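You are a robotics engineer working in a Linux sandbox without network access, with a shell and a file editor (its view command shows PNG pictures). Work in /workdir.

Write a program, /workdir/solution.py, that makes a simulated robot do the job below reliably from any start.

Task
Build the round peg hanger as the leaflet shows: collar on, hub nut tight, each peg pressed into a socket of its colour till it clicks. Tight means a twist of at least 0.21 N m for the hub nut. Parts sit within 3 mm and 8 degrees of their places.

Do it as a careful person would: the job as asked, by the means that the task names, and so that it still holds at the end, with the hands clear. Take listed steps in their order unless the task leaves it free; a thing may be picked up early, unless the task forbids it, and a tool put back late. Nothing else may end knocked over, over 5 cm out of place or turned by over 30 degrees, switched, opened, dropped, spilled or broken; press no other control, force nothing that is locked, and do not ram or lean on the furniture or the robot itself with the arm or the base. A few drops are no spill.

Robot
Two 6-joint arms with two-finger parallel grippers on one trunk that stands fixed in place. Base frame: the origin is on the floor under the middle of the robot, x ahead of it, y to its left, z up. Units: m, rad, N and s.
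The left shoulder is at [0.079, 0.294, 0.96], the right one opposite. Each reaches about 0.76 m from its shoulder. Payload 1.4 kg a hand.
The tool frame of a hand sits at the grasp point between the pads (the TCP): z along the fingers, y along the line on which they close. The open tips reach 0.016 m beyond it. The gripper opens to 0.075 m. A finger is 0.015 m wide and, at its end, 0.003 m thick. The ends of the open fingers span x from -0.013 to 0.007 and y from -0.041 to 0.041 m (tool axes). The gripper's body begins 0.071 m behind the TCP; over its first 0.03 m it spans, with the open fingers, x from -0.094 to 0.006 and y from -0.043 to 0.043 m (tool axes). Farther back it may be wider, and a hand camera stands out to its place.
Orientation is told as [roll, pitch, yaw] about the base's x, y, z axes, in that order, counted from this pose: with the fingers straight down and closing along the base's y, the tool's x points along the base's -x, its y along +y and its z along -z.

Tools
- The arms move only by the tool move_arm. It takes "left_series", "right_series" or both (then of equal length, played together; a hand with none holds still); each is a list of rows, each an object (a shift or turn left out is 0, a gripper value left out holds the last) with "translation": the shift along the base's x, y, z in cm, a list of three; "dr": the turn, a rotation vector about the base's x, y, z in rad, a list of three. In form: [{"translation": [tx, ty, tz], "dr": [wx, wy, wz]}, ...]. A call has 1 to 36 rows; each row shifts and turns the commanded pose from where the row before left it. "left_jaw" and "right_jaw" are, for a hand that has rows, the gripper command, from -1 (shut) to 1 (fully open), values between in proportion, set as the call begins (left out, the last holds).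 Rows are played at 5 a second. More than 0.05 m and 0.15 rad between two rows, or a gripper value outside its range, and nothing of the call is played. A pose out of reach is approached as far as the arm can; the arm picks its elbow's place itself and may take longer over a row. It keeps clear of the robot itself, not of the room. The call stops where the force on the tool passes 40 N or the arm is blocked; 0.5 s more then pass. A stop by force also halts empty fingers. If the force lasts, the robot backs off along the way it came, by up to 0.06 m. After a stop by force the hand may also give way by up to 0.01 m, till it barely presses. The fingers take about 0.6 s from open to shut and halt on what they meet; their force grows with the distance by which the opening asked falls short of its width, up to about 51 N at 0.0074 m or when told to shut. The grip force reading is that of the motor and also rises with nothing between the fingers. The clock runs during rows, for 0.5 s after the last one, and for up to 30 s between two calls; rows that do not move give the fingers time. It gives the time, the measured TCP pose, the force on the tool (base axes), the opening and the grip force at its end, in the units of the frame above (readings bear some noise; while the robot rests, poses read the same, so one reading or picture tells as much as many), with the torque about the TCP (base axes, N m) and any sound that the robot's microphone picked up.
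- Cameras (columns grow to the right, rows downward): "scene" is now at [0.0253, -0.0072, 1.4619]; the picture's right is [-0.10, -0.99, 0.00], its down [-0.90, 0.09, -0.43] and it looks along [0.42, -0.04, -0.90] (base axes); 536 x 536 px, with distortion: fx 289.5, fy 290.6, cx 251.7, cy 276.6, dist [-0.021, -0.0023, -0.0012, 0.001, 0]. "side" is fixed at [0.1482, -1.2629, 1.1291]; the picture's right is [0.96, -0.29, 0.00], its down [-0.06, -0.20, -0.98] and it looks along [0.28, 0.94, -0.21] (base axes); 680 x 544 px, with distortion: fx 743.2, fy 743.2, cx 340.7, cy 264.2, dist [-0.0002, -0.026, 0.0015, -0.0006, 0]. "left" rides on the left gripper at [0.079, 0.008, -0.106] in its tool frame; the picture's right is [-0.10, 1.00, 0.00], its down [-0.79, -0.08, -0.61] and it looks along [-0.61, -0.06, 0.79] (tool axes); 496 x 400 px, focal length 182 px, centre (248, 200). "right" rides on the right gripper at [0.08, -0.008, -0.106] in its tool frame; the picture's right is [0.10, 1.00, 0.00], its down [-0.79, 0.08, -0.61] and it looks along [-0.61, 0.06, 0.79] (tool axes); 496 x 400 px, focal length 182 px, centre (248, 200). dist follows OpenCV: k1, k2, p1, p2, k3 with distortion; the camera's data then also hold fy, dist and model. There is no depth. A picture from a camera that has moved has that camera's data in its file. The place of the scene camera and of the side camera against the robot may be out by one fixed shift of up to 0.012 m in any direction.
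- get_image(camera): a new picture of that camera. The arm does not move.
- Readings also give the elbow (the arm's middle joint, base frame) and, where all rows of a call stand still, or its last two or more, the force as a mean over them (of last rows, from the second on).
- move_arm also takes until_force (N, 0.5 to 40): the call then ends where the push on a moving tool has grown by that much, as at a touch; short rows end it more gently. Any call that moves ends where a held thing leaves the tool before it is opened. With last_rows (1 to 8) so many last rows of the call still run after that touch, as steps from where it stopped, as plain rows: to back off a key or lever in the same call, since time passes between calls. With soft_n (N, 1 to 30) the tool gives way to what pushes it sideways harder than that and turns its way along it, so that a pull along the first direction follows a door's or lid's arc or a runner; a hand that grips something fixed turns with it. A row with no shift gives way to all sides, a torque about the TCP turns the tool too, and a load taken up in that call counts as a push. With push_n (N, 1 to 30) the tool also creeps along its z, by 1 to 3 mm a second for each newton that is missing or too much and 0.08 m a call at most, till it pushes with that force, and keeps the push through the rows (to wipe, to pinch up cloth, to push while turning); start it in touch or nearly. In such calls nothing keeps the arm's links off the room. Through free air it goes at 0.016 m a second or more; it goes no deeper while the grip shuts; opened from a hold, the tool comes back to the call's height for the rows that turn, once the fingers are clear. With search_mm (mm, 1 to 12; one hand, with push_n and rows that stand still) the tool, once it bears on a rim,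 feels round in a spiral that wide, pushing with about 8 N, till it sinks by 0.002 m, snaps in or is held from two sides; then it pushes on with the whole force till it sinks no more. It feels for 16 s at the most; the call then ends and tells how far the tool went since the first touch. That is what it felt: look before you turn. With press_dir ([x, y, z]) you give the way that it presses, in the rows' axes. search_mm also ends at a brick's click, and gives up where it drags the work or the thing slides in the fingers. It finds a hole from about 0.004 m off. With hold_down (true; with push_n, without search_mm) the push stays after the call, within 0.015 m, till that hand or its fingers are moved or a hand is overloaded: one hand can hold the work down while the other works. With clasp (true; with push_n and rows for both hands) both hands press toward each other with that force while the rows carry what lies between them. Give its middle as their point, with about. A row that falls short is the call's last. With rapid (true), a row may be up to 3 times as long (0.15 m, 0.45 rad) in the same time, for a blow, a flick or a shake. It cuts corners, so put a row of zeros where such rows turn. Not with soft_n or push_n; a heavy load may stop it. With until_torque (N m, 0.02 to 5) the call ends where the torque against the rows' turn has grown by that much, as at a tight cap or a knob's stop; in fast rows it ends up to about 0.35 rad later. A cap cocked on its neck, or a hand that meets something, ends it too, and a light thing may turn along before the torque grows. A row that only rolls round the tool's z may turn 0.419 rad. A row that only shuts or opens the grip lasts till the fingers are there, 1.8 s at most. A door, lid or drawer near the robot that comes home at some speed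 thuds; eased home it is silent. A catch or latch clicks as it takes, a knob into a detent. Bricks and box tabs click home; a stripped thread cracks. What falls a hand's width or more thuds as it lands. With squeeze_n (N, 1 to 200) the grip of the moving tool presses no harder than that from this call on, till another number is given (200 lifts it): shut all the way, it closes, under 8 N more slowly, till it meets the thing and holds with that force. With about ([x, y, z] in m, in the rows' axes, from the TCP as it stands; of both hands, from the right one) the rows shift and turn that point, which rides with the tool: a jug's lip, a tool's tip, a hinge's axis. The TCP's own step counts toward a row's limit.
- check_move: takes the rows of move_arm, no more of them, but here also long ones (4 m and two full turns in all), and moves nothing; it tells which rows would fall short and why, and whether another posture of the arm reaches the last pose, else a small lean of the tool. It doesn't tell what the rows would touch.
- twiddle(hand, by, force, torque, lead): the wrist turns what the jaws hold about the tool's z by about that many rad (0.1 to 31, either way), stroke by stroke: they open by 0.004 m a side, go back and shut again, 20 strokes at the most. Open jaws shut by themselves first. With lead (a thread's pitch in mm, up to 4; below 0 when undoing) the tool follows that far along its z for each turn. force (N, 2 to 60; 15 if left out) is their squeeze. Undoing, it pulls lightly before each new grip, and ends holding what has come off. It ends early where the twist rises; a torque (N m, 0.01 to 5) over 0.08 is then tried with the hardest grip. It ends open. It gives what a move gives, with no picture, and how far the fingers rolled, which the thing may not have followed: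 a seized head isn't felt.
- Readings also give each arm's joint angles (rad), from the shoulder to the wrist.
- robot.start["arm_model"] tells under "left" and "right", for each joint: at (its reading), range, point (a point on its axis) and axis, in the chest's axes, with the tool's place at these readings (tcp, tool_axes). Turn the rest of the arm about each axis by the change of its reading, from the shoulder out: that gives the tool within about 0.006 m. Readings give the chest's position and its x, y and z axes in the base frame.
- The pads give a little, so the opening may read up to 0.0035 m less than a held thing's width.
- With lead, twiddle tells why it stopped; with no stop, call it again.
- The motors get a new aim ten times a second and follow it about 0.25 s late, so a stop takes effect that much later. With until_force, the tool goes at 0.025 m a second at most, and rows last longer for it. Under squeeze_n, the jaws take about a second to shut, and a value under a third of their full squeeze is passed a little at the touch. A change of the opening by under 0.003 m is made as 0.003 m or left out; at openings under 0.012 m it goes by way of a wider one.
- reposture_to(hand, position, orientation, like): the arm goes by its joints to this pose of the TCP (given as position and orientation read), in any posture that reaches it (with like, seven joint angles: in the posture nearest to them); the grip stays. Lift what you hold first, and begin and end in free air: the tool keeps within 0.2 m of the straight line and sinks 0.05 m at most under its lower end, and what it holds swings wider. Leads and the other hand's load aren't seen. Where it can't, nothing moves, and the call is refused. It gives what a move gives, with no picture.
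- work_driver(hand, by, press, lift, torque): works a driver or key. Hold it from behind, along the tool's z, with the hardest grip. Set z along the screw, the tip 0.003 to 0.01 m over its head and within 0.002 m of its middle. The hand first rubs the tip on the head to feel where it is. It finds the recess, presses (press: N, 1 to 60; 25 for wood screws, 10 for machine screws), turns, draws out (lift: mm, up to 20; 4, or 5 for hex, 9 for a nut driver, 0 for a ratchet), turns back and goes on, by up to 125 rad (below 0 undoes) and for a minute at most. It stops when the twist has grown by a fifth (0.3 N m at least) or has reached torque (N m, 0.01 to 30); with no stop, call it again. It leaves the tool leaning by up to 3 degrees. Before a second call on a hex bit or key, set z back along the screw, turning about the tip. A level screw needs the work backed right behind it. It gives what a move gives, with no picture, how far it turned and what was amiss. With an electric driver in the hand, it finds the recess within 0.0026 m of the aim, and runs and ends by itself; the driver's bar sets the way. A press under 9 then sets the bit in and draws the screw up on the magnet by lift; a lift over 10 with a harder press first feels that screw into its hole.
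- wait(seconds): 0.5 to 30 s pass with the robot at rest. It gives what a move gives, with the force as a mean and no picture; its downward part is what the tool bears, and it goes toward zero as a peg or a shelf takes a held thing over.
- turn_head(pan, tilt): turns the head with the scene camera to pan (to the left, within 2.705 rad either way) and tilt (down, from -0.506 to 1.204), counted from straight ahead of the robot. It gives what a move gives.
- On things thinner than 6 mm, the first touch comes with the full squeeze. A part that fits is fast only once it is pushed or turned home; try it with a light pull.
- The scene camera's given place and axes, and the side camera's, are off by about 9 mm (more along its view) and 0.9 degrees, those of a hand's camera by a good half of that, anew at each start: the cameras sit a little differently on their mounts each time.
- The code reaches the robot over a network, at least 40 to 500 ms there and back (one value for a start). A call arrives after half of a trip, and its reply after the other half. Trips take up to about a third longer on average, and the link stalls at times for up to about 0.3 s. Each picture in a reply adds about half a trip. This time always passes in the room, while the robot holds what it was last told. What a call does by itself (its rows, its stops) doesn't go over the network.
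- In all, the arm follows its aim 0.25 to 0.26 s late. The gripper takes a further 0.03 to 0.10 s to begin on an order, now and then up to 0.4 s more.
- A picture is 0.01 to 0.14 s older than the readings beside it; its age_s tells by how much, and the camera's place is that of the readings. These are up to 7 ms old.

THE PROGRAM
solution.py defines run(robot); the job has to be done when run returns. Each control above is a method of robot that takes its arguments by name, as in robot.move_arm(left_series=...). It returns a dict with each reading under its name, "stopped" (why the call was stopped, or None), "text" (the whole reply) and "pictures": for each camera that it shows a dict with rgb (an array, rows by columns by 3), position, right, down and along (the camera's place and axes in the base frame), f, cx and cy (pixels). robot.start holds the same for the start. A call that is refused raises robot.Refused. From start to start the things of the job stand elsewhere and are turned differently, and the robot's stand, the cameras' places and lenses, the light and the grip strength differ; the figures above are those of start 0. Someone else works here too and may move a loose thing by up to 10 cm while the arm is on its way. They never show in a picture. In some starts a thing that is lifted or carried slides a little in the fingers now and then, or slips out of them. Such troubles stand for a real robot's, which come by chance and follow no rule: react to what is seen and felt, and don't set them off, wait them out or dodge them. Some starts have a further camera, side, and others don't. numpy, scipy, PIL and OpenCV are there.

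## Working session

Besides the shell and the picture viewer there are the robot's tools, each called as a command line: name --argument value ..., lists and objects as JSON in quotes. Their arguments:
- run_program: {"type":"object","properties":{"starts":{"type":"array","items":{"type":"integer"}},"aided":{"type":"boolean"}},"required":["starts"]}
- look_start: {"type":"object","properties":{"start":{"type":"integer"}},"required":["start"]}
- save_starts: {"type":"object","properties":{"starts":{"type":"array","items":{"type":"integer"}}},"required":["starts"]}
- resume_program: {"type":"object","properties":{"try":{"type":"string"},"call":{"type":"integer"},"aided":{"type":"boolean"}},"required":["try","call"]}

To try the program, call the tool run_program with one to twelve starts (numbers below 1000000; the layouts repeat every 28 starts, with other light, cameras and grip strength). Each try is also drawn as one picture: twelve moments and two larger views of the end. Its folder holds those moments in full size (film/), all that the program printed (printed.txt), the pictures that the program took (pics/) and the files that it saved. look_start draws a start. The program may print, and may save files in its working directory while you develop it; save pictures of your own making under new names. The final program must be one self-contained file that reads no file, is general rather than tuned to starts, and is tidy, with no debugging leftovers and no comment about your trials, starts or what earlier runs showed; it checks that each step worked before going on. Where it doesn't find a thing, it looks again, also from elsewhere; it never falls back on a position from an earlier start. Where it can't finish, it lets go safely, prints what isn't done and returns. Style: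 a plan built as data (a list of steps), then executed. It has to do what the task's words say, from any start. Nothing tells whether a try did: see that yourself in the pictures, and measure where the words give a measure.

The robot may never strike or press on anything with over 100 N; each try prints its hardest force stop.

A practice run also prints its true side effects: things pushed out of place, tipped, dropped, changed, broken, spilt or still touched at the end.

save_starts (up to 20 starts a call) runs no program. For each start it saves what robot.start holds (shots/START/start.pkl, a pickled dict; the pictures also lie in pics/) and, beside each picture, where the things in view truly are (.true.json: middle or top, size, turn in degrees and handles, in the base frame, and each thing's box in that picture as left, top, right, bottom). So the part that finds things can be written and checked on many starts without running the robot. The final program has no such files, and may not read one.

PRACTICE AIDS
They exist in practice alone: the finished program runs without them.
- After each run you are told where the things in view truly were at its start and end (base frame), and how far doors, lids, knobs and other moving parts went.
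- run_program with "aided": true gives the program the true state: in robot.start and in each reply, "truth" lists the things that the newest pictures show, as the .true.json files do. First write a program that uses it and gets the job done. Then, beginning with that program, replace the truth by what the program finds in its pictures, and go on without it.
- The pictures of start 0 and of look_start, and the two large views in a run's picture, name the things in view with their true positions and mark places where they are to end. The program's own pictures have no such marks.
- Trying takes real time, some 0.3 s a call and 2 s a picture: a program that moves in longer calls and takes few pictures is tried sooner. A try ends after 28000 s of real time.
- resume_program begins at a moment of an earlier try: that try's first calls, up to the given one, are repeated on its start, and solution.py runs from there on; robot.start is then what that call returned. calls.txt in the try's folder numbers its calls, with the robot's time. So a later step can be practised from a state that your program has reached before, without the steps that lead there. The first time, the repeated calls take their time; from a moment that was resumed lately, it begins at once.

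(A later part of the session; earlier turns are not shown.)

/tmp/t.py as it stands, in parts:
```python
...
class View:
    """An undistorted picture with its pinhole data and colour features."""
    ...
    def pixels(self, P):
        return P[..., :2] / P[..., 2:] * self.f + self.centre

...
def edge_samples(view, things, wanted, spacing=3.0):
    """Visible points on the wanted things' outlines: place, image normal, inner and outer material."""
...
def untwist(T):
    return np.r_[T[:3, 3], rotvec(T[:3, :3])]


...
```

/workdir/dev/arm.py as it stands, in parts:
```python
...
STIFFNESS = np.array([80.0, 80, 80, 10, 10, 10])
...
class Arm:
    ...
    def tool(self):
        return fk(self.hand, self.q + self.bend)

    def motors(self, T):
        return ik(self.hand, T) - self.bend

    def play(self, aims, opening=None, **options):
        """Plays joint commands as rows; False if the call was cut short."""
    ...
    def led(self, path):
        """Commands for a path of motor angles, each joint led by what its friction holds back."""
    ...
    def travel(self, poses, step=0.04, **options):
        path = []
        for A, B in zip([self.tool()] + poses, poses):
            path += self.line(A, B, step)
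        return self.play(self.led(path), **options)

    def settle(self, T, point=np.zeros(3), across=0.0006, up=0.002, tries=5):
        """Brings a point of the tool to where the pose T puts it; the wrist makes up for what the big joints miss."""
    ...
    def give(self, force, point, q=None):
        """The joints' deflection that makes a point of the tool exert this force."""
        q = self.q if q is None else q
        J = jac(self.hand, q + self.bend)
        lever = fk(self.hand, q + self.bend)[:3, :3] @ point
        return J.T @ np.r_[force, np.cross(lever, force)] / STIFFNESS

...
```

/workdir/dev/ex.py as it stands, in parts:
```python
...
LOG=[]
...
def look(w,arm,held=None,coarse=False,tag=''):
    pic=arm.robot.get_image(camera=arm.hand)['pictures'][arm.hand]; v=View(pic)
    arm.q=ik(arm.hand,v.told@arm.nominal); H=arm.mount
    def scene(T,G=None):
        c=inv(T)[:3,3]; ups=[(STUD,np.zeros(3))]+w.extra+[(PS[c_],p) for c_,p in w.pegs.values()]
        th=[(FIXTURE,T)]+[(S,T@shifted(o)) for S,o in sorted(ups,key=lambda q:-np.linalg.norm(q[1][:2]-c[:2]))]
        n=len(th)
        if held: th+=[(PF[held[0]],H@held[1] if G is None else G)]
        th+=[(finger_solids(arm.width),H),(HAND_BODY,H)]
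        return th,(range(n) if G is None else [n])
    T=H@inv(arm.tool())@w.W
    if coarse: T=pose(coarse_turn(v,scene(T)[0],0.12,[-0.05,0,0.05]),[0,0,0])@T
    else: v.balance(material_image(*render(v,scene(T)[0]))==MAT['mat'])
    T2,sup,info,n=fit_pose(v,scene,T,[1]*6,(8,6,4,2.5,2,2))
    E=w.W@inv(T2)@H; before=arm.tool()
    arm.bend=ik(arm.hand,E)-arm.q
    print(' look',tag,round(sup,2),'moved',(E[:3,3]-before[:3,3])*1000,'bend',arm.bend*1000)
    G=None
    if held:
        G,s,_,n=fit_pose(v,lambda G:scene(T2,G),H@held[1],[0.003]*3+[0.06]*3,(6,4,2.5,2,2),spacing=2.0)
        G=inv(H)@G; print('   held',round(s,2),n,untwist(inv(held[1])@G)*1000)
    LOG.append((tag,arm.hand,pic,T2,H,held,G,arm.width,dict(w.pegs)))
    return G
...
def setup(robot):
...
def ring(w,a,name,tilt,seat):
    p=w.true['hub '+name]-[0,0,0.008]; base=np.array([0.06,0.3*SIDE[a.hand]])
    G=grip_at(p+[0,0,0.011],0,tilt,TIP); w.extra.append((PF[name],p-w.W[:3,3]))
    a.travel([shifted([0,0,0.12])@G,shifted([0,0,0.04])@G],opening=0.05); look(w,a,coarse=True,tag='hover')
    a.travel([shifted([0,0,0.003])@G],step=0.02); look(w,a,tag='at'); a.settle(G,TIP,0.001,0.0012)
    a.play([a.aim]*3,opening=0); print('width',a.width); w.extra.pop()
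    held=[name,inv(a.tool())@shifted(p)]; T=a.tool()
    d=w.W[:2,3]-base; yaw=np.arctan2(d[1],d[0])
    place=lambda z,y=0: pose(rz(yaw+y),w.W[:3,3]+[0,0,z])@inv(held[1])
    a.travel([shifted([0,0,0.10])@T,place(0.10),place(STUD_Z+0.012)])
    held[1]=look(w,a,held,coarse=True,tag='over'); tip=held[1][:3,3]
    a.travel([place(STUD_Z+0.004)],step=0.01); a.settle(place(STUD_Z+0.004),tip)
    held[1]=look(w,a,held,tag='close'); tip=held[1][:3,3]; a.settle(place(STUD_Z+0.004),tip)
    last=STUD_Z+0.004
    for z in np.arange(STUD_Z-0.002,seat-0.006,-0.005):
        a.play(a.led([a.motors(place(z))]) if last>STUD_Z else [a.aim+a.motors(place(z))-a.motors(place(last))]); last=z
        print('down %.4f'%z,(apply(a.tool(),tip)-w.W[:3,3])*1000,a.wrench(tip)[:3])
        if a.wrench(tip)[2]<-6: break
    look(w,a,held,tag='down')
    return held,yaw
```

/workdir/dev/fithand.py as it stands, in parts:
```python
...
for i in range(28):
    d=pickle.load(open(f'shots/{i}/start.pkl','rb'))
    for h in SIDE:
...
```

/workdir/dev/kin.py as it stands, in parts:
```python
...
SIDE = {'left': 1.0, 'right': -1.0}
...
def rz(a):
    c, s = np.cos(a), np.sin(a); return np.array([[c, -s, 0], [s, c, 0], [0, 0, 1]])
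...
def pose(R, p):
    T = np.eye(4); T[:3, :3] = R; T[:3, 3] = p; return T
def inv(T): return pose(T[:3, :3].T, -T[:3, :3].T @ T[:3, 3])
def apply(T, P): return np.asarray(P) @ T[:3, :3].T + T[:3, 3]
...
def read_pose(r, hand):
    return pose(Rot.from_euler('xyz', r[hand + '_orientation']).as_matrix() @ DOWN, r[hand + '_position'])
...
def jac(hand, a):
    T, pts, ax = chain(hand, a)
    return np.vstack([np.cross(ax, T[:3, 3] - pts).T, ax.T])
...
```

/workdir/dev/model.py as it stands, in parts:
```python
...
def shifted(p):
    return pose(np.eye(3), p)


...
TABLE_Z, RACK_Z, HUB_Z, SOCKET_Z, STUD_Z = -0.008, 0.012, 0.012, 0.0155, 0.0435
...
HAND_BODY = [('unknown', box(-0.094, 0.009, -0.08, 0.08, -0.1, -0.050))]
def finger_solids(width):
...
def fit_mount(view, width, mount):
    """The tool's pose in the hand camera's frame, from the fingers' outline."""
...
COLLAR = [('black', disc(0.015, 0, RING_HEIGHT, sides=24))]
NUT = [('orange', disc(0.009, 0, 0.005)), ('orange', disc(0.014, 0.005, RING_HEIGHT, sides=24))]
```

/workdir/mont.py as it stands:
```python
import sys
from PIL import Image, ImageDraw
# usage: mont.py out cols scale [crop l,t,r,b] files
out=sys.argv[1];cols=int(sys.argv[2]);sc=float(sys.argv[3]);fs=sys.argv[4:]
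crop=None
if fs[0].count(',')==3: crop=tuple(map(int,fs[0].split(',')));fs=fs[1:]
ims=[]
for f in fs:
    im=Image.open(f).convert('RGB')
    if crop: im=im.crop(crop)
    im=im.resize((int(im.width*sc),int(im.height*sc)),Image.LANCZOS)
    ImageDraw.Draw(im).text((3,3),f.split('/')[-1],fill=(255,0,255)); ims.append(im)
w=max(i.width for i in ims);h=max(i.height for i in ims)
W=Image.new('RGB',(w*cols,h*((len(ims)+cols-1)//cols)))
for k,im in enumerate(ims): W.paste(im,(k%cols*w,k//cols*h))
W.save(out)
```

```bash
cd /workdir; cat runs/009_start1/check.txt | cut -c1-420 | head -30; ls runs/009_start1/pics/*.png | tail -16; python3 mont.py v/a.png 4 1.0 $(ls runs/009_start1/pics/*.png | tail -12)
```

```text
(-0.45, 0, 0.76, "right hand would fall short: row 27, 28, 29, 30, 31, 32, 33, 34, 35 (row 27: the arm would meet the robot's body; short by 0.012 m and 0.0 rad; no clear posture reaches the last pose from here)")
(-0.45, 20, 0.76, "right hand would fall short: row 24, 25, 26, 27, 28, 29, 30, 31, 32, 33, 34, 35 (row 24: the arm would meet the robot's body; short by 0.009 m and 0.0 rad; no clear posture reaches the last pose from here)")
(-0.45, 20, 0.8, "right hand would fall short: row 25, 26, 27, 28, 29, 30, 31, 32, 33, 34, 35 (row 25: the arm would meet the robot's body; short by 0.013 m and 0.0 rad; no clear posture reaches the last pose from here)")
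(-0.45, 45, 0.8, "right hand would fall short: row 21, 22, 23, 24, 25, 26, 27, 28, 29, 30, 31, 32, 33, 34, 35 (row 21: the arm would meet the robot's body; short by 0.006 m and 0.0 rad; no clear posture reaches the last pose from here)")
(-0.45, 20, 0.9, 'every row is in reach')
(-0.3, 0, 0.76, "right hand would fall short: row 23, 24, 25, 26, 27, 28, 29, 30, 31, 32, 33, 34, 35 (row 23: the arm would meet the robot's body; short by 0.008 m and 0.0 rad; no clear posture reaches the last pose from here)")
(-0.3, 20, 0.76, "right hand would fall short: row 13, 14, 15, 16, 17, 18, 19, 20, 21, 22, 23, 24, 25, 26, 27, 28, 29, 30, 31, 32, 33, 34, 35 (row 13: the arm would meet the robot's body; short by 0.004 m and 0.0 rad; no clear posture reaches the last pose from here)")
(-0.3, 20, 0.8, "right hand would fall short: row 20, 21, 22, 23, 24, 25, 26, 27, 28, 29, 30, 31, 32, 33, 34, 35 (row 20: the arm would meet the robot's body; short by 0.012 m and 0.0 rad; no clear posture reaches the last pose from here)")
(-0.3, 45, 0.8, "right hand would fall short: row 11, 12, 13, 14, 15, 16, 17, 18, 19, 20, 21, 22, 23, 24, 25, 26, 27, 28, 29, 30, 31, 32, 33, 34, 35 (row 11: the arm would meet the robot's body; short by 0.004 m and 0.0 rad; no clear posture reaches the last pose from here)")
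(-0.3, 20, 0.9, "right hand would fall short: row 18, 19, 20, 21, 22, 23, 24, 25, 26, 27, 28, 29, 30, 31, 32, 33, 34, 35 (row 18: the arm would meet the robot's body; short by 0.009 m and 0.0 rad; no clear posture reaches the last pose from here)")
(-0.15, 0, 0.76, "right hand would fall short: row 27, 28, 29, 30, 31, 32, 33, 34, 35 (row 27: the arm would meet the robot's body; short by 0.011 m and 0.0 rad; no clear posture reaches the last pose from here)")
(-0.15, 20, 0.76, "right hand would fall short: row 14, 15, 16, 17, 18, 19, 20, 21, 22, 23, 24, 25, 26, 27, 28, 29, 30, 31, 32, 33, 34, 35 (row 14: the arm would meet the robot's body; short by 0.012 m and 0.0 rad; no clear posture reaches the last pose from here)")
(-0.15, 20, 0.8, "right hand would fall short: row 25, 26, 27, 28, 29, 30, 31, 32, 33, 34, 35 (row 25: the arm would meet the robot's body; short by 0.013 m and 0.0 rad; no clear posture reaches the last pose from here)")
(-0.15, 45, 0.8, "right hand would fall short: row 11, 12, 13, 14, 15, 16, 17, 18, 19, 20, 21, 22, 23, 24, 25, 26, 27, 28, 29, 30, 31, 32, 33, 34, 35 (row 11: the arm would meet the robot's body; short by 0.005 m and 0.0 rad; no clear posture reaches the last pose from here)")
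(-0.15, 20, 0.9, 'every row is in reach')
(0, 0, 0.76, "right hand would fall short: row 27, 28, 29, 30, 31, 32, 33, 34, 35 (row 27: the arm would meet the robot's body; short by 0.012 m and 0.0 rad; no clear posture reaches the last pose from here)")
(0, 20, 0.76, "right hand would fall short: row 14, 15, 16, 17, 18, 19, 20, 21, 22, 23, 24, 25, 26, 27, 28, 29, 30, 31, 32, 33, 34, 35 (row 14: the arm would meet the robot's body; short by 0.013 m and 0.0 rad; no clear posture reaches the last pose from here)")
(0, 20, 0.8, "right hand would fall short: row 25, 26, 27, 28, 29, 30, 31, 32, 33, 34, 35 (row 25: the arm would meet the robot's body; short by 0.013 m and 0.0 rad; no clear posture reaches the last pose from here)")
(0, 45, 0.8, "right hand would fall short: row 11, 12, 13, 14, 15, 16, 17, 18, 19, 20, 21, 22, 23, 24, 25, 26, 27, 28, 29, 30, 31, 32, 33, 34, 35 (row 11: the arm would meet the robot's body; short by 0.003 m and 0.0 rad; no clear posture reaches the last pose from here)")
(0, 20, 0.9, "right hand would fall short: row 32, 33, 34, 35 (row 32: the arm would meet the robot's body; short by 0.013 m and 0.0 rad; no clear posture reaches the last pose from here; it does with the tool turned by [-0.349, 0.367, -0.122] rad about the base axes)")
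(0.1, 0, 0.76, "right hand would fall short: row 1, 2, 3, 4, 5, 12, 13, 14, 15, 16, 17, 18, 19, 20, 21, 22, 23, 24, 25, 26, 27, 28, 29, 30, 31, 32, 33, 34, 35 (row 1: the arm can't take that pose from this posture; short by 0.042 m and 0.0 rad; no clear posture reaches the last pose from here)")
(0.1, 20, 0.76, 'right hand would fall short: row 6, 7, 8, 9, 10, 11, 12, 13, 14, 15, 16, 17, 18, 19, 20, 21, 22, 23, 24, 25, 26, 27, 28, 29, 30, 31, 32, 33, 34, 35 (row 6: the arm would meet the other arm; short by 0.012 m and 0.0 rad; no clear posture reaches the last pose from here)')
(0.1, 20, 0.8, 'right hand would fall short: row 1, 2, 3, 4, 5, 6, 7, 8, 9, 10, 11, 12, 13, 14, 15, 16, 17, 18, 19, 20, 21, 22, 23, 24, 25, 26, 27, 28, 29, 30, 31, 32, 33, 34, 35 (row 1: the arm would meet the other arm; short by 0.039 m and 0.017 rad; no clear posture reaches the last pose from here)')
(0.1, 45, 0.8, 'right hand would fall short: row 1, 2, 3, 4, 5, 6, 7, 8, 9, 10, 11, 12, 13, 14, 15, 16, 17, 18, 19, 20, 21, 22, 23, 24, 25, 26, 27, 28, 29, 30, 31, 32, 33, 34, 35 (row 1: the arm would meet the other arm; short by 0.003 m and 0.0 rad; no clear posture reaches the last pose from here)')
(0.1, 20, 0.9, 'right hand would fall short: row 1, 2, 3, 4, 5, 6, 7, 8, 9, 10, 11, 12, 13, 14, 15, 16, 17, 18, 19, 20, 21, 22, 23, 24, 25, 26, 27, 28, 29, 30, 31, 32, 33, 34, 35 (row 1: the arm would meet the other arm; short by 0.036 m and 0.017 rad; another posture of the arm reaches the last pose)')
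runs/009_start1/pics/000_left.png
runs/009_start1/pics/000_right.png
runs/009_start1/pics/000_scene.png
runs/009_start1/pics/000_side.png
runs/009_start1/pics/028_left.png
runs/009_start1/pics/030_left.png
runs/009_start1/pics/040_left.png
runs/009_start1/pics/048_left.png
runs/009_start1/pics/056_left.png
runs/009_start1/pics/059_left.png
runs/009_start1/pics/063_right.png
runs/009_start1/pics/065_right.png
runs/009_start1/pics/070_right.png
runs/009_start1/pics/078_right.png
runs/009_start1/pics/089_right.png
runs/009_start1/pics/091_right.png
```

View /workdir/v/a.png

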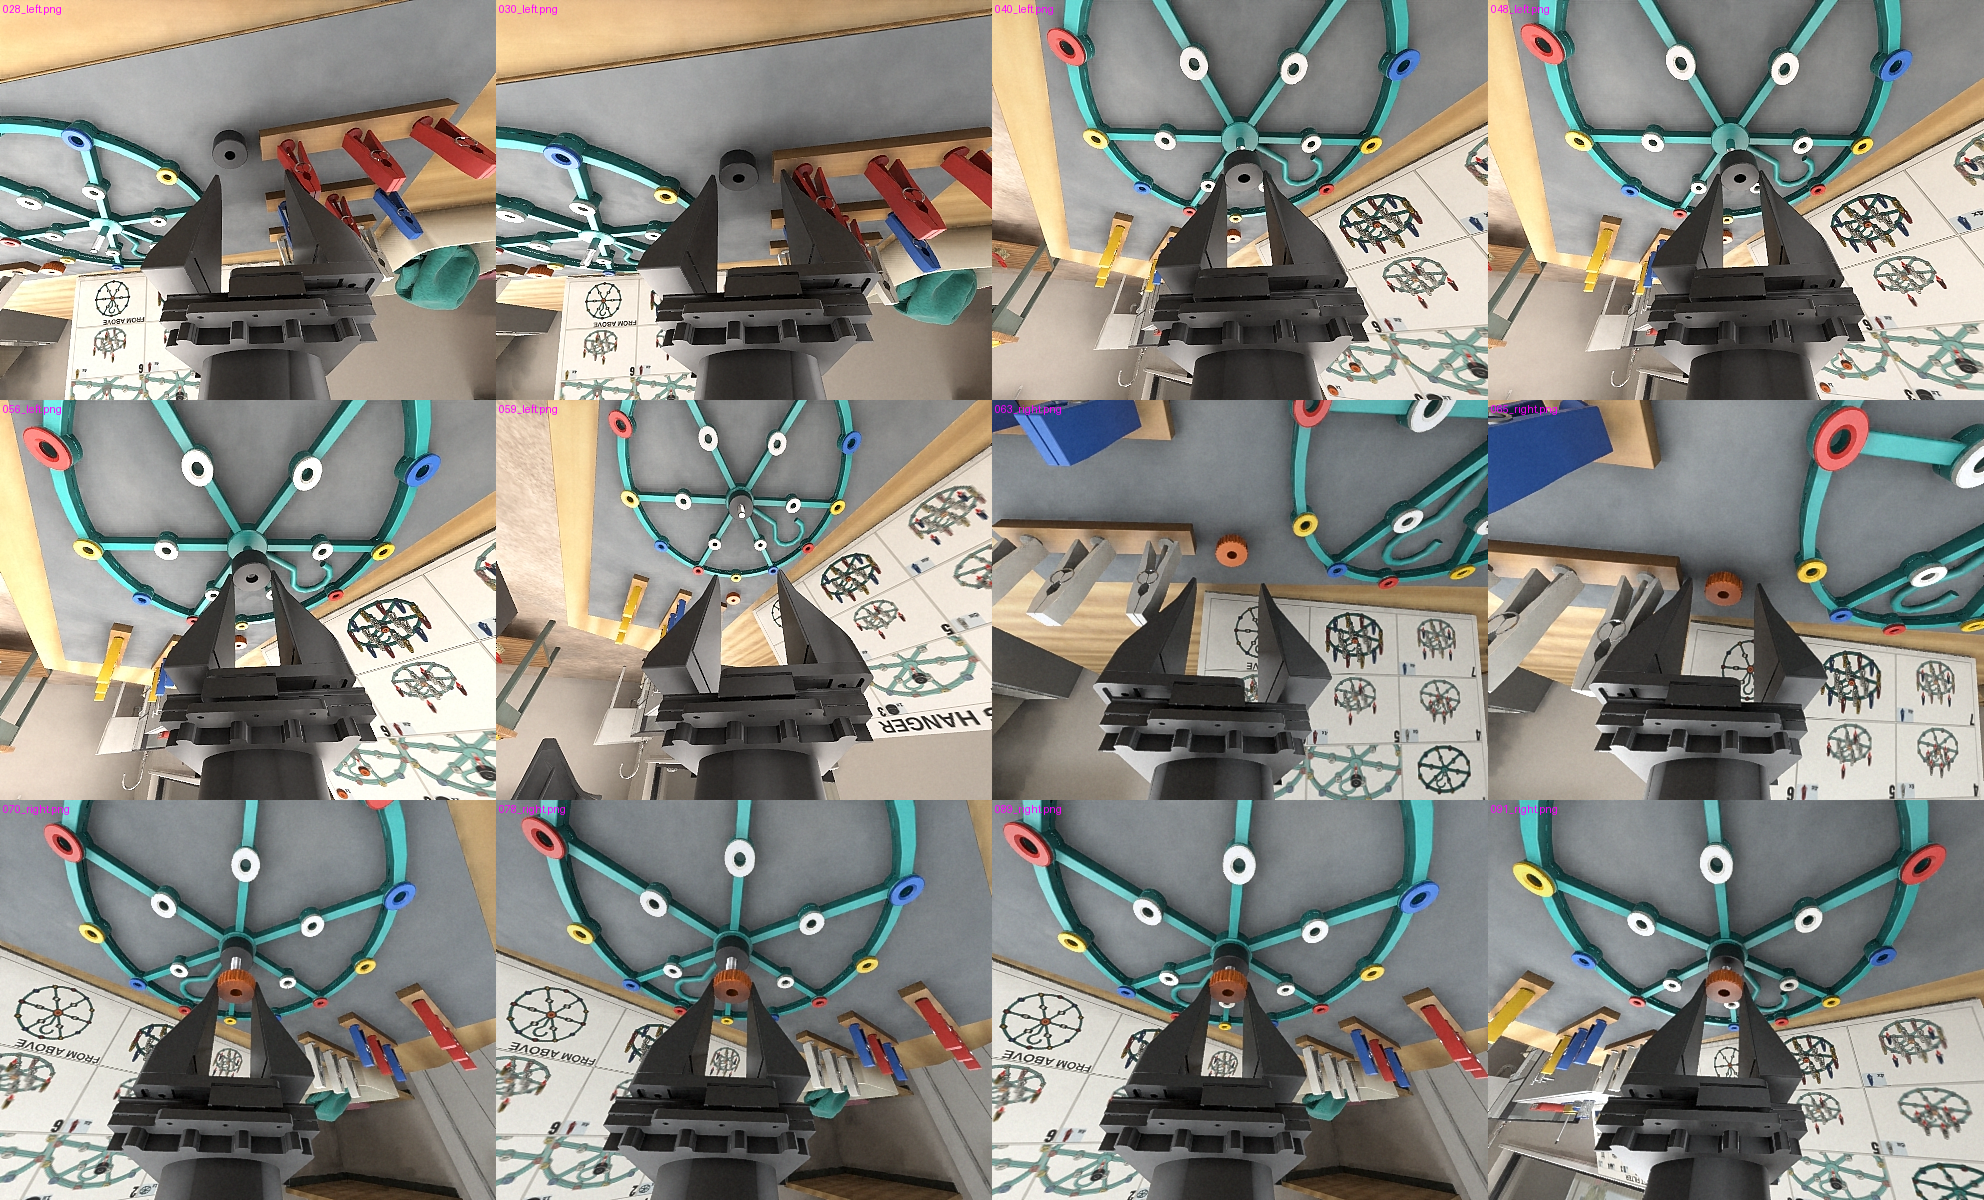

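```bash
cd /workdir
cat > /tmp/m.py <<'E'
for f in ('kin','vis','model'): exec(open(f'dev/{f}.py').read())
import pickle,time
np.set_printoptions(precision=1,suppress=True,linewidth=200)
ims=[]
for i in range(28):
    s=pickle.load(open(f'shots/{i}/start.pkl','rb'))
    for h in SIDE:
        v=View(s['pictures'][h]); nom=inv(v.told)@read_pose(s,h); w=s[h+'_width']
        H,sup=fit_mount(v,w,nom)
        if sup<0.82:
            print(i,h,round(sup,2),untwist(inv(nom)@H)*1000)
            im=cv2.resize(v.rgb,None,fx=2,fy=2,interpolation=cv2.INTER_CUBIC).clip(0,255).astype(np.uint8)
            P,n,a,b=edge_samples(v,[(finger_solids(w),H),(HAND_BODY,H)],[0],2.0)
            for u,vv in (v.pixels(P)+0.5)*2-0.5: im[int(round(vv)),int(round(u))]=(255,0,255)
            ims.append(im[300:800,120:900])
while len(ims)%2: ims.append(ims[0]*0)
cv2.imwrite('v/a.png',np.vstack([np.hstack(ims[i:i+2]) for i in range(0,min(len(ims),6),2)])[...,::-1])
E
python3 /tmp/m.py
```

```text
0 left 0.77 [ 5.9 -5.4 -7.7 -2.3  0.4  1.3]
1 left 0.73 [ 6.5  3.4  0.2 -0.9  0.4  0.5]
5 left 0.76 [-4.   1.6 -0.7 -1.7 -0.   0.9]
9 left 0.78 [-1.7  1.5  0.4 -0.5 -0.2  0.2]
10 right 0.82 [-3.7  1.4  8.1  1.  -0.2 -0.7]
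12 left 0.8 [ 0.8 -4.4  0.2 -0.5  0.5  0.2]
20 left 0.78 [-1.5 -1.6  2.6  1.3 -0.  -0.7]
23 left 0.66 [ 2.7  1.2  4.5  0.5  0.  -0.4]
24 left 0.8 [  8.6   4.2 -15.6  -0.9  -0.3   0.5]
```

View /workdir/v/a.png

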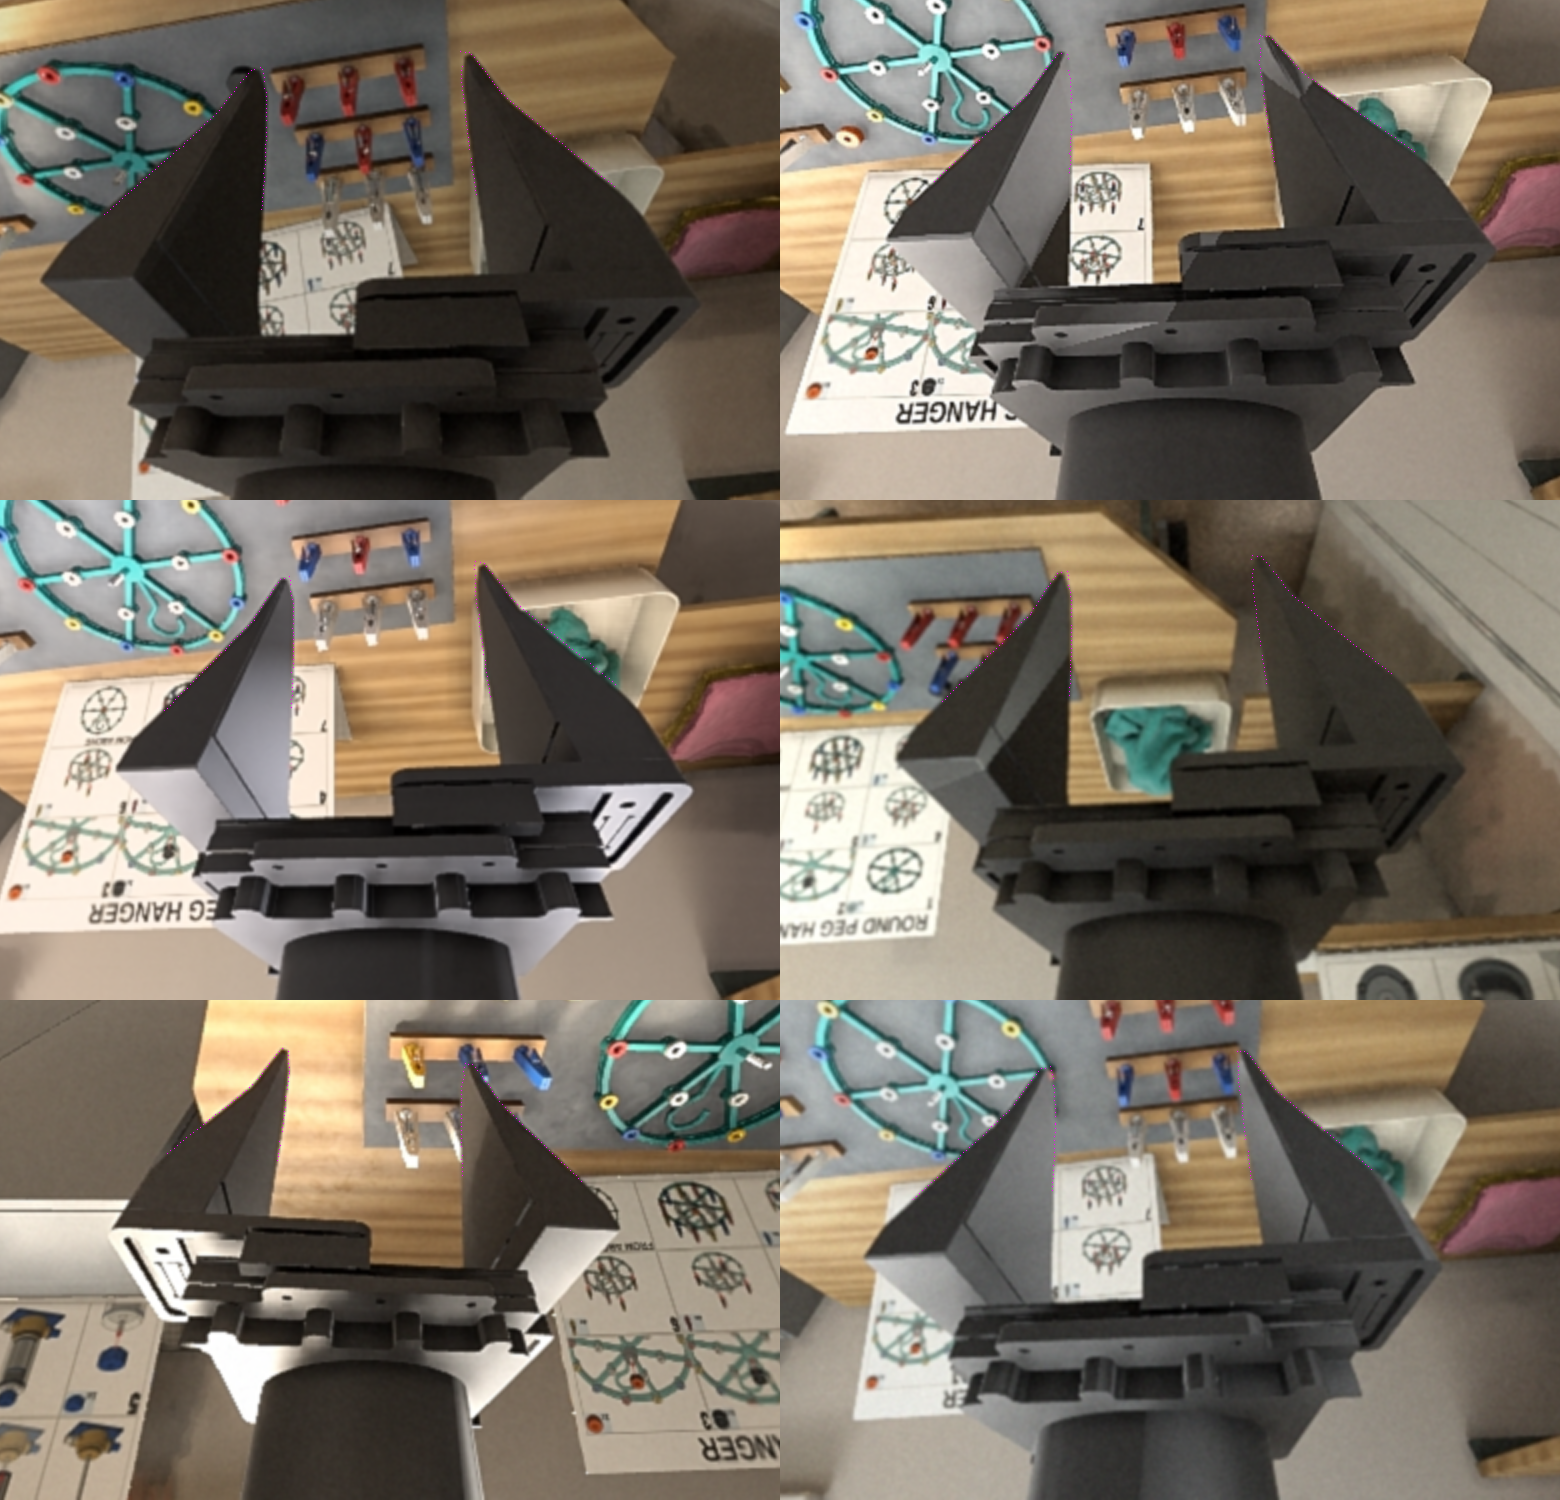

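```bash
cd /workdir && sed -i 's/opening=0.05); look/opening=0.04); look/' dev/ex.py && cat > dev/e7.py <<'E'
def run(robot):
    w,arms=setup(robot)
    try:
        arms['right'].travel([tool([0.27,-0.42,0.97])])
        a=arms['left']; held,_=ring(w,a,'collar',np.radians(22),HUB_Z)
        a.play([a.aim]*3,opening=0.045); a.travel([shifted([0,0,0.10])@a.tool()]); w.extra.append((COLLAR,np.array([0,0,HUB_Z])))
        a.travel([tool([0.25,0.42,0.97])])
        a=arms['right']; held,yaw=ring(w,a,'nut',np.radians(22),HUB_Z+0.016)
        tip=held[1][:3,3]; c=w.W[:3,3]; first=True; S=1.1
        def tz():
            J=jac('right',a.q+a.bend); t=STIFFNESS*(a.aim-a.q); return t[4]*J[5,4]+t[5]*J[5,5]
        for n in range(24):
            z=apply(a.tool(),tip)[2]
            at=lambda y,dz=0: pose(rz(yaw+y),[c[0],c[1],z+dz])@inv(held[1])
            def turn(y0,y1,F=3):
                ys=np.linspace(y0,y1,int(abs(y1-y0)/0.13)+2)[1:]; path=[a.motors(at(y)) for y in ys]
                a.play([q+a.give(np.array([0,0,-F]),tip,q) for q in a.led(path)])
            if not first: turn(S,0); mid=(tz(),a.reply['right_ft_torque'][2])
            else: mid=(0,0)
            turn(0,-S)
            print('stroke',n,(apply(a.tool(),tip)-c)*1000,'mid %.2f %.2f end %.2f'%(*mid,tz()),a.reply['right_ft_torque'][2],a.width,a.reply['right_grip_force'])
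            z=apply(a.tool(),tip)[2]
            if n%3==0: look(w,a,held,tag='stroke')
            a.play([a.q]*2,opening=0.038); first=False
            turn(-S,S,0)
            if n%3==0:
                w.extra.append((NUT,np.array([0,0,z-0.748]))); look(w,a,tag='back'); w.extra.pop()
            a.settle(at(S),tip,0.001,0.001,3)
            sq=12 if n<14 else 12+4*(n-13)
            a.play([a.aim]*5,opening=0,squeeze_n=sq)
    finally:
        pickle.dump(LOG,open('log.pkl','wb'))
E
cat dev/kin.py dev/vis.py dev/model.py dev/arm.py dev/ex.py dev/e7.py > solution.py
```

```text
(no output)
```

run_program --starts '[11]' --aided true

```text
start 11: the program ran to its end; ended at 498 s after 261 calls; force stops 0; side effects: hanger collar is still touched; hanger nut is still touched; picture: runs/010_start11/film.png
truly, at the start (base frame, m): hub collar middle [0.503, 0.168, 0.756], turned -167.0 degrees; hub nut middle [0.361, -0.205, 0.756], turned -36.0 degrees; hanger peg middle [0.415, 0.222, 0.785], turned -90.0 degrees; hanger peg middle [0.415, -0.277, 0.785], turned -90.0 degrees; hanger peg middle [0.495, 0.332, 0.785], turned -90.0 degrees; hanger peg middle [0.415, 0.277, 0.785], turned -90.0 degrees; hanger peg middle [0.415, -0.332, 0.785], turned -90.0 degrees; hanger peg middle [0.495, 0.222, 0.785], turned -90.0 degrees; hanger peg middle [0.415, 0.332, 0.785], turned -90.0 degrees; hanger peg middle [0.415, -0.222, 0.785], turned -90.0 degrees; hanger peg middle [0.495, -0.277, 0.785], turned -90.0 degrees; hanger peg middle [0.495, 0.277, 0.785], turned -90.0 degrees; hanger peg middle [0.495, -0.332, 0.785], turned -90.0 degrees; hanger peg middle [0.495, -0.222, 0.785], turned -90.0 degrees; large hanger peg middle [0.575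, 0.222, 0.792], turned -90.0 degrees; large hanger peg middle [0.575, 0.277, 0.792], turned -90.0 degrees
truly, at the end (base frame, m): hub collar middle [0.484, -0.008, 0.768], turned 90.0 degrees; hub nut middle [0.484, -0.008, 0.788], turned -83.0 degrees; hanger peg middle [0.415, 0.222, 0.785], turned -90.0 degrees; hanger peg middle [0.415, -0.277, 0.785], turned -90.0 degrees; hanger peg middle [0.495, 0.332, 0.785], turned -90.0 degrees; hanger peg middle [0.415, 0.277, 0.785], turned -90.0 degrees; hanger peg middle [0.415, -0.332, 0.785], turned -90.0 degrees; hanger peg middle [0.495, 0.222, 0.785], turned -90.0 degrees; hanger peg middle [0.415, 0.332, 0.785], turned -90.0 degrees; hanger peg middle [0.415, -0.222, 0.785], turned -90.0 degrees; hanger peg middle [0.495, -0.277, 0.785], turned -90.0 degrees; hanger peg middle [0.495, 0.277, 0.785], turned -90.0 degrees; hanger peg middle [0.495, -0.332, 0.785], turned -90.0 degrees; hanger peg middle [0.495, -0.222, 0.785], turned -90.0 degrees; large hanger peg middle [0.575, 0.222, 0.792], turned -90.0 degrees; large hanger peg middle [0.575, 0.277, 0.792], turned -90.0 degrees
 bend [-19.5 -12.3  34.1  12.9  46.1  38. ]
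stroke 7 [-0.3 -2.8 29.6] mid -0.14 0.09 end -0.17 0.12 0.0269 13.4
stroke 8 [-2.1 -1.8 25.1] mid -0.17 0.10 end -0.13 0.11 0.0283 10.7
stroke 9 [-2.5 -1.8 20.2] mid -0.12 0.13 end -0.11 0.06 0.0288 7.6
 look stroke 0.73 moved [ 2.7  1.4 -0.2] bend [-22.4 -18.5  48.1 -12.9  51.6  37.9]
   held 0.26 35 [-0.7  1.  -1.2  0.6  2.3 -0.5]
 look back 0.7 moved [-3.4 -1.6 -0.3] bend [-19.9 -15.6  41.6   8.2  46.1  38.2]
stroke 10 [-1.3 -2.6 21.3] mid -0.11 0.08 end -0.10 0.02 0.0285 10.9
stroke 11 [-1.4 -2.9 20.8] mid -0.15 0.11 end -0.11 0.11 0.0288 11.9
stroke 12 [-0.8 -2.4 20.5] mid -0.17 0.09 end -0.15 0.06 0.0285 10.4
 look stroke 0.72 moved [ 2.3  1.7 -0.1] bend [-21.7 -21.4  54.4 -15.8  50.9  37. ]
   held 0.1 29 [-0.  -0.4 -0.6 -0.4  8.1  0.4]
 look back 0.72 moved [-3.4 -1.1 -0. ] bend [-18.4 -18.3  46.4   5.6  45.7  36.5]
stroke 13 [-1.  -1.8 19.6] mid -0.16 0.06 end -0.08 0.06 0.0288 10.7
stroke 14 [-2.6 -0.6 14.9] mid -0.16 0.11 end -0.10 0.07 0.0292 12.0
stroke 15 [-1.  -1.7 12.1] mid -0.16 0.17 end -0.05 0.11 0.029 12.9
 look stroke 0.7 moved [ 2.1  0.7 -0.2] bend [-21.3 -26.9  65.4 -21.3  50.6  36.4]
   held 0.0 29 [-0.1  0.  -0.1  0.  -0.5 -0.1]
 look back 0.7 moved [-3.5 -1.3  0.1] bend [-18.5 -25.4  60.1  -0.9  46.   36.5]
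   reply stopped in row 4 (right hand): the held thing left the tool; the commanded pose is now the measured one {'stopped in row 4 (right hand)': 'the held thing left the tool; the commanded pose is now the measured one'}
stroke 16 [-3.2 -1.1 12. ] mid 0.00 0.00 end -0.18 0.16 0.0288 18.2
stroke 17 [-2.4  0.4  7. ] mid -0.42 0.43 end -0.30 0.42 0.035 23.8
stroke 18 [-5.2  1.4 11.4] mid -0.12 0.18 end -0.22 0.19 0.0292 24.8
 look stroke 0.18 moved [ 0.1  0.9 -0. ] bend [-18.8 -40.4  90.7 -34.5  52.3  52.5]
   held 0.0 34 [ -1.8  -0.3  -2.2   2.2 -13.9   0.1]
 look back 0.15 moved [ 4.6  2.2 -1.4] bend [-23.   53.2 -89.6  75.1  52.  -38.2]
stroke 19 [-1.4  8.2 10. ] mid -0.13 0.10 end -0.10 0.1 0.0283 30.1
stroke 20 [ 1.1  4.8 11. ] mid -0.12 0.12 end -0.10 0.1 0.029 31.7
stroke 21 [ 0.7  1.1 11.4] mid -0.17 0.12 end -0.02 0.1 0.029 40.7
 look stroke 0.16 moved [-2.   0.4  1.4] bend [ -8.2  54.5 -94.7  88.5  14.5 -48.6]
   held 0.0 33 [-0.1  0.  -0.1 -0.3 -0.5 -0. ]
 look back 0.68 moved [2.7 0.5 1.7] bend [  -7.5  -40.8   97.6 -131.1  -18.3 -243.8]
stroke 22 [ 6.6 15.5 18.5] mid -0.21 0.16 end -0.08 0.18 0.0283 40.7
stroke 23 [ 4.6 13.1 21.1] mid -0.27 0.20 end -0.11 0.18 0.0283 51.0
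```

```bash
cd /workdir; head -48 runs/010_start11/printed.txt | cut -c1-170; head -60 runs/010_start11/calls.txt | tr '\n' ';'; python3 mont.py v/a.png 4 1.6 90,100,390,280 $(ls runs/010_start11/pics/*_right.png | tail -21 | head -16)
```

```text
0.49 0.0
mount left 0.9084967320261438
mount right 0.8940397350993378
 look hover 0.86 moved [-1.   5.1  0.1] bend [ 27.8 -10.3  18.  -12.  -59.5 -41.1]
 look at 0.8 moved [ 0.3  0.  -0.7] bend [ 28.2  -9.7  20.5 -17.7 -59.8 -41.6]
width 0.0283
 look over 0.86 moved [-2.3  1.3 -2.3] bend [ 24.7  -6.8  22.2 -10.4 -50.2 -39.4]
   held 0.71 41 [ 1.3 -1.1 -0.5  0.5 17.7 -2.9]
 look close 0.86 moved [-1.2 -1.9 -0.2] bend [ 20.6  -5.1  19.7  -8.8 -51.4 -41. ]
   held 0.81 37 [ -0.4  -0.    0.8  -4.2 -33.8  -3.4]
down 0.0415 [ 0.6 -0.  43.3] [-10.6   8.2  -0.2]
down 0.0365 [-0.1 -0.1 41. ] [-5.3  4.7 -0.4]
down 0.0315 [ 0.5 -0.5 40. ] [-4.4  3.9 -1.6]
down 0.0265 [ 1.  -0.6 38.2] [-0.7  1.2 -2.1]
down 0.0215 [ 1.2 -0.8 35.4] [ 0.5  0.4 -2.7]
down 0.0165 [ 1.1 -0.7 29.2] [-4.   3.6 -2.9]
down 0.0115 [ 1.2 -0.9 25.7] [-1.7  2.  -3.1]
down 0.0065 [ 0.9 -0.9 20.5] [ 1.   0.1 -2.8]
 look down 0.84 moved [ 0.1  0.3 -0.1] bend [ 21.2  -6.5  23.2 -11.9 -51.3 -41. ]
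   held 0.67 36 [ 0.5  0.2 -0.7 18.8 14.6 -2.3]
 look hover 0.73 moved [-3.1 -2.1 -1.4] bend [-28.2   4.   -2.3  14.5  53.7  29.8]
 look at 0.54 moved [ 2.9 -2.5  1.5] bend [-50.3  14.5 -34.7  55.7  80.3  49.1]
width 0.0269
 look over 0.88 moved [-5.   4.7 -4.3] bend [-28.9   4.5   3.3  19.1  47.8  28.1]
   held 0.8 25 [ 2.8  0.3  2.5 -8.8 23.7  0.4]
 look close 0.86 moved [-1.9  2.4 -0.9] bend [-23.3   6.4   3.2  18.9  49.   28.2]
   held 0.97 30 [ 0.5  0.4 -0.3 -0.1  8.1  1.4]
down 0.0415 [-1.4 -0.4 40.6] [-3.7 -3.2 -3.8]
down 0.0365 [-1.6 -0.8 35.3] [-1.7 -2.  -3.4]
down 0.0315 [-1.3 -0.7 34.8] [-1.9 -2.1 -5.1]
down 0.0265 [ 0.5 -0.7 34. ] [-3.9 -3.3 -6.7]
 look down 0.75 moved [-1.   0.7  1.5] bend [-21.1   0.2   9.1  17.1  52.   40.7]
   held 0.92 24 [ 0.4  0.  -0.2  0.6 15.2 -2.5]
stroke 0 [-1.6 -1.2 35.3] mid 0.00 0.00 end -0.24 0.12 0.0269 51.1
 look stroke 0.76 moved [ 2.1 -0.   0.1] bend [-23.6  -5.5  20.7  -0.4  52.3  41.4]
   held 0.68 22 [ 0.7  0.1 -0.2  5.7 15.   1.1]
 look back 0.75 moved [-2.6 -1.8 -0.7] bend [-21.9   5.8  -0.7  29.8  45.7  40.9]
stroke 1 [-2.8 -1.2 35.1] mid -0.11 0.09 end -0.18 0.08 0.0269 14.0
stroke 2 [-1.  -2.5 33.1] mid -0.17 0.10 end -0.17 0.11 0.0269 13.5
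stroke 3 [-0.2 -2.  30.2] mid -0.12 0.16 end -0.13 0.1 0.0274 7.1
 look stroke 0.78 moved [ 1.6  0.7 -0.1] bend [-24.7  -9.6  31.   -6.   51.9  40.4]
   held 0.58 26 [ 1.3 -0.3  2.2 -3.9 -0.5  1.5]
 look back 0.71 moved [-3.4 -1.3 -0.2] bend [-21.6  -2.4  15.8  21.8  46.7  40.6]
stroke 4 [-0.5 -2.1 29.4] mid -0.16 0.13 end -0.13 0.13 0.0274 13.7
stroke 5 [-0.3 -1.8 27.6] mid -0.16 0.13 end -0.12 0.14 0.0274 14.5
stroke 6 [-2.4 -1.  27.2] mid -0.23 0.14 end -0.16 0.14 0.0271 13.2
 look stroke 0.76 moved [1.  1.5 0.1] bend [-22.2 -16.7  44.5 -11.   51.5  39.2]
   held 0.62 26 [ 2.6 -0.1  4.9 -4.7  1.1  0.6]
1 1.3 s move_arm;2 4.6 s move_arm;3 5.0 s get_image;4 6.9 s move_arm;5 7.3 s get_image;6 8.6 s move_arm;7 9.8 s move_arm;8 11.5 s move_arm;9 15.0 s move_arm;10 15.4 s get_image;11 16.8 s move_arm;12 17.9 s move_arm;13 19.1 s move_arm;14 20.3 s move_arm;15 21.4 s move_arm;16 22.6 s move_arm;17 22.9 s get_image;18 24.4 s move_arm;19 25.5 s move_arm;20 26.7 s move_arm;21 27.8 s move_arm;22 28.9 s move_arm;23 30.0 s move_arm;24 31.2 s move_arm;25 32.3 s move_arm;26 33.4 s move_arm;27 34.5 s move_arm;28 35.6 s move_arm;29 36.7 s move_arm;30 37.8 s move_arm;31 38.2 s get_image;32 40.2 s move_arm;33 42.0 s move_arm;34 46.5 s move_arm;35 49.8 s move_arm;36 50.2 s get_image;37 52.2 s move_arm;38 52.7 s get_image;39 54.1 s move_arm;40 55.2 s move_arm;41 56.3 s move_arm;42 57.4 s move_arm;43 58.5 s move_arm;44 60.2 s move_arm;45 64.1 s move_arm;46 64.5 s get_image;47 66.2 s move_arm;48 66.6 s get_image;49 68.0 s move_arm;50 69.1 s move_arm;51 70.2 s move_arm;52 71.3 s move_arm;53 72.4 s move_arm;54 73.5 s move_arm;55 74.6 s move_arm;56 75.7 s move_arm;57 76.8 s move_arm;58 77.3 s get_image;59 80.5 s move_arm;60 80.8 s get_image;
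```

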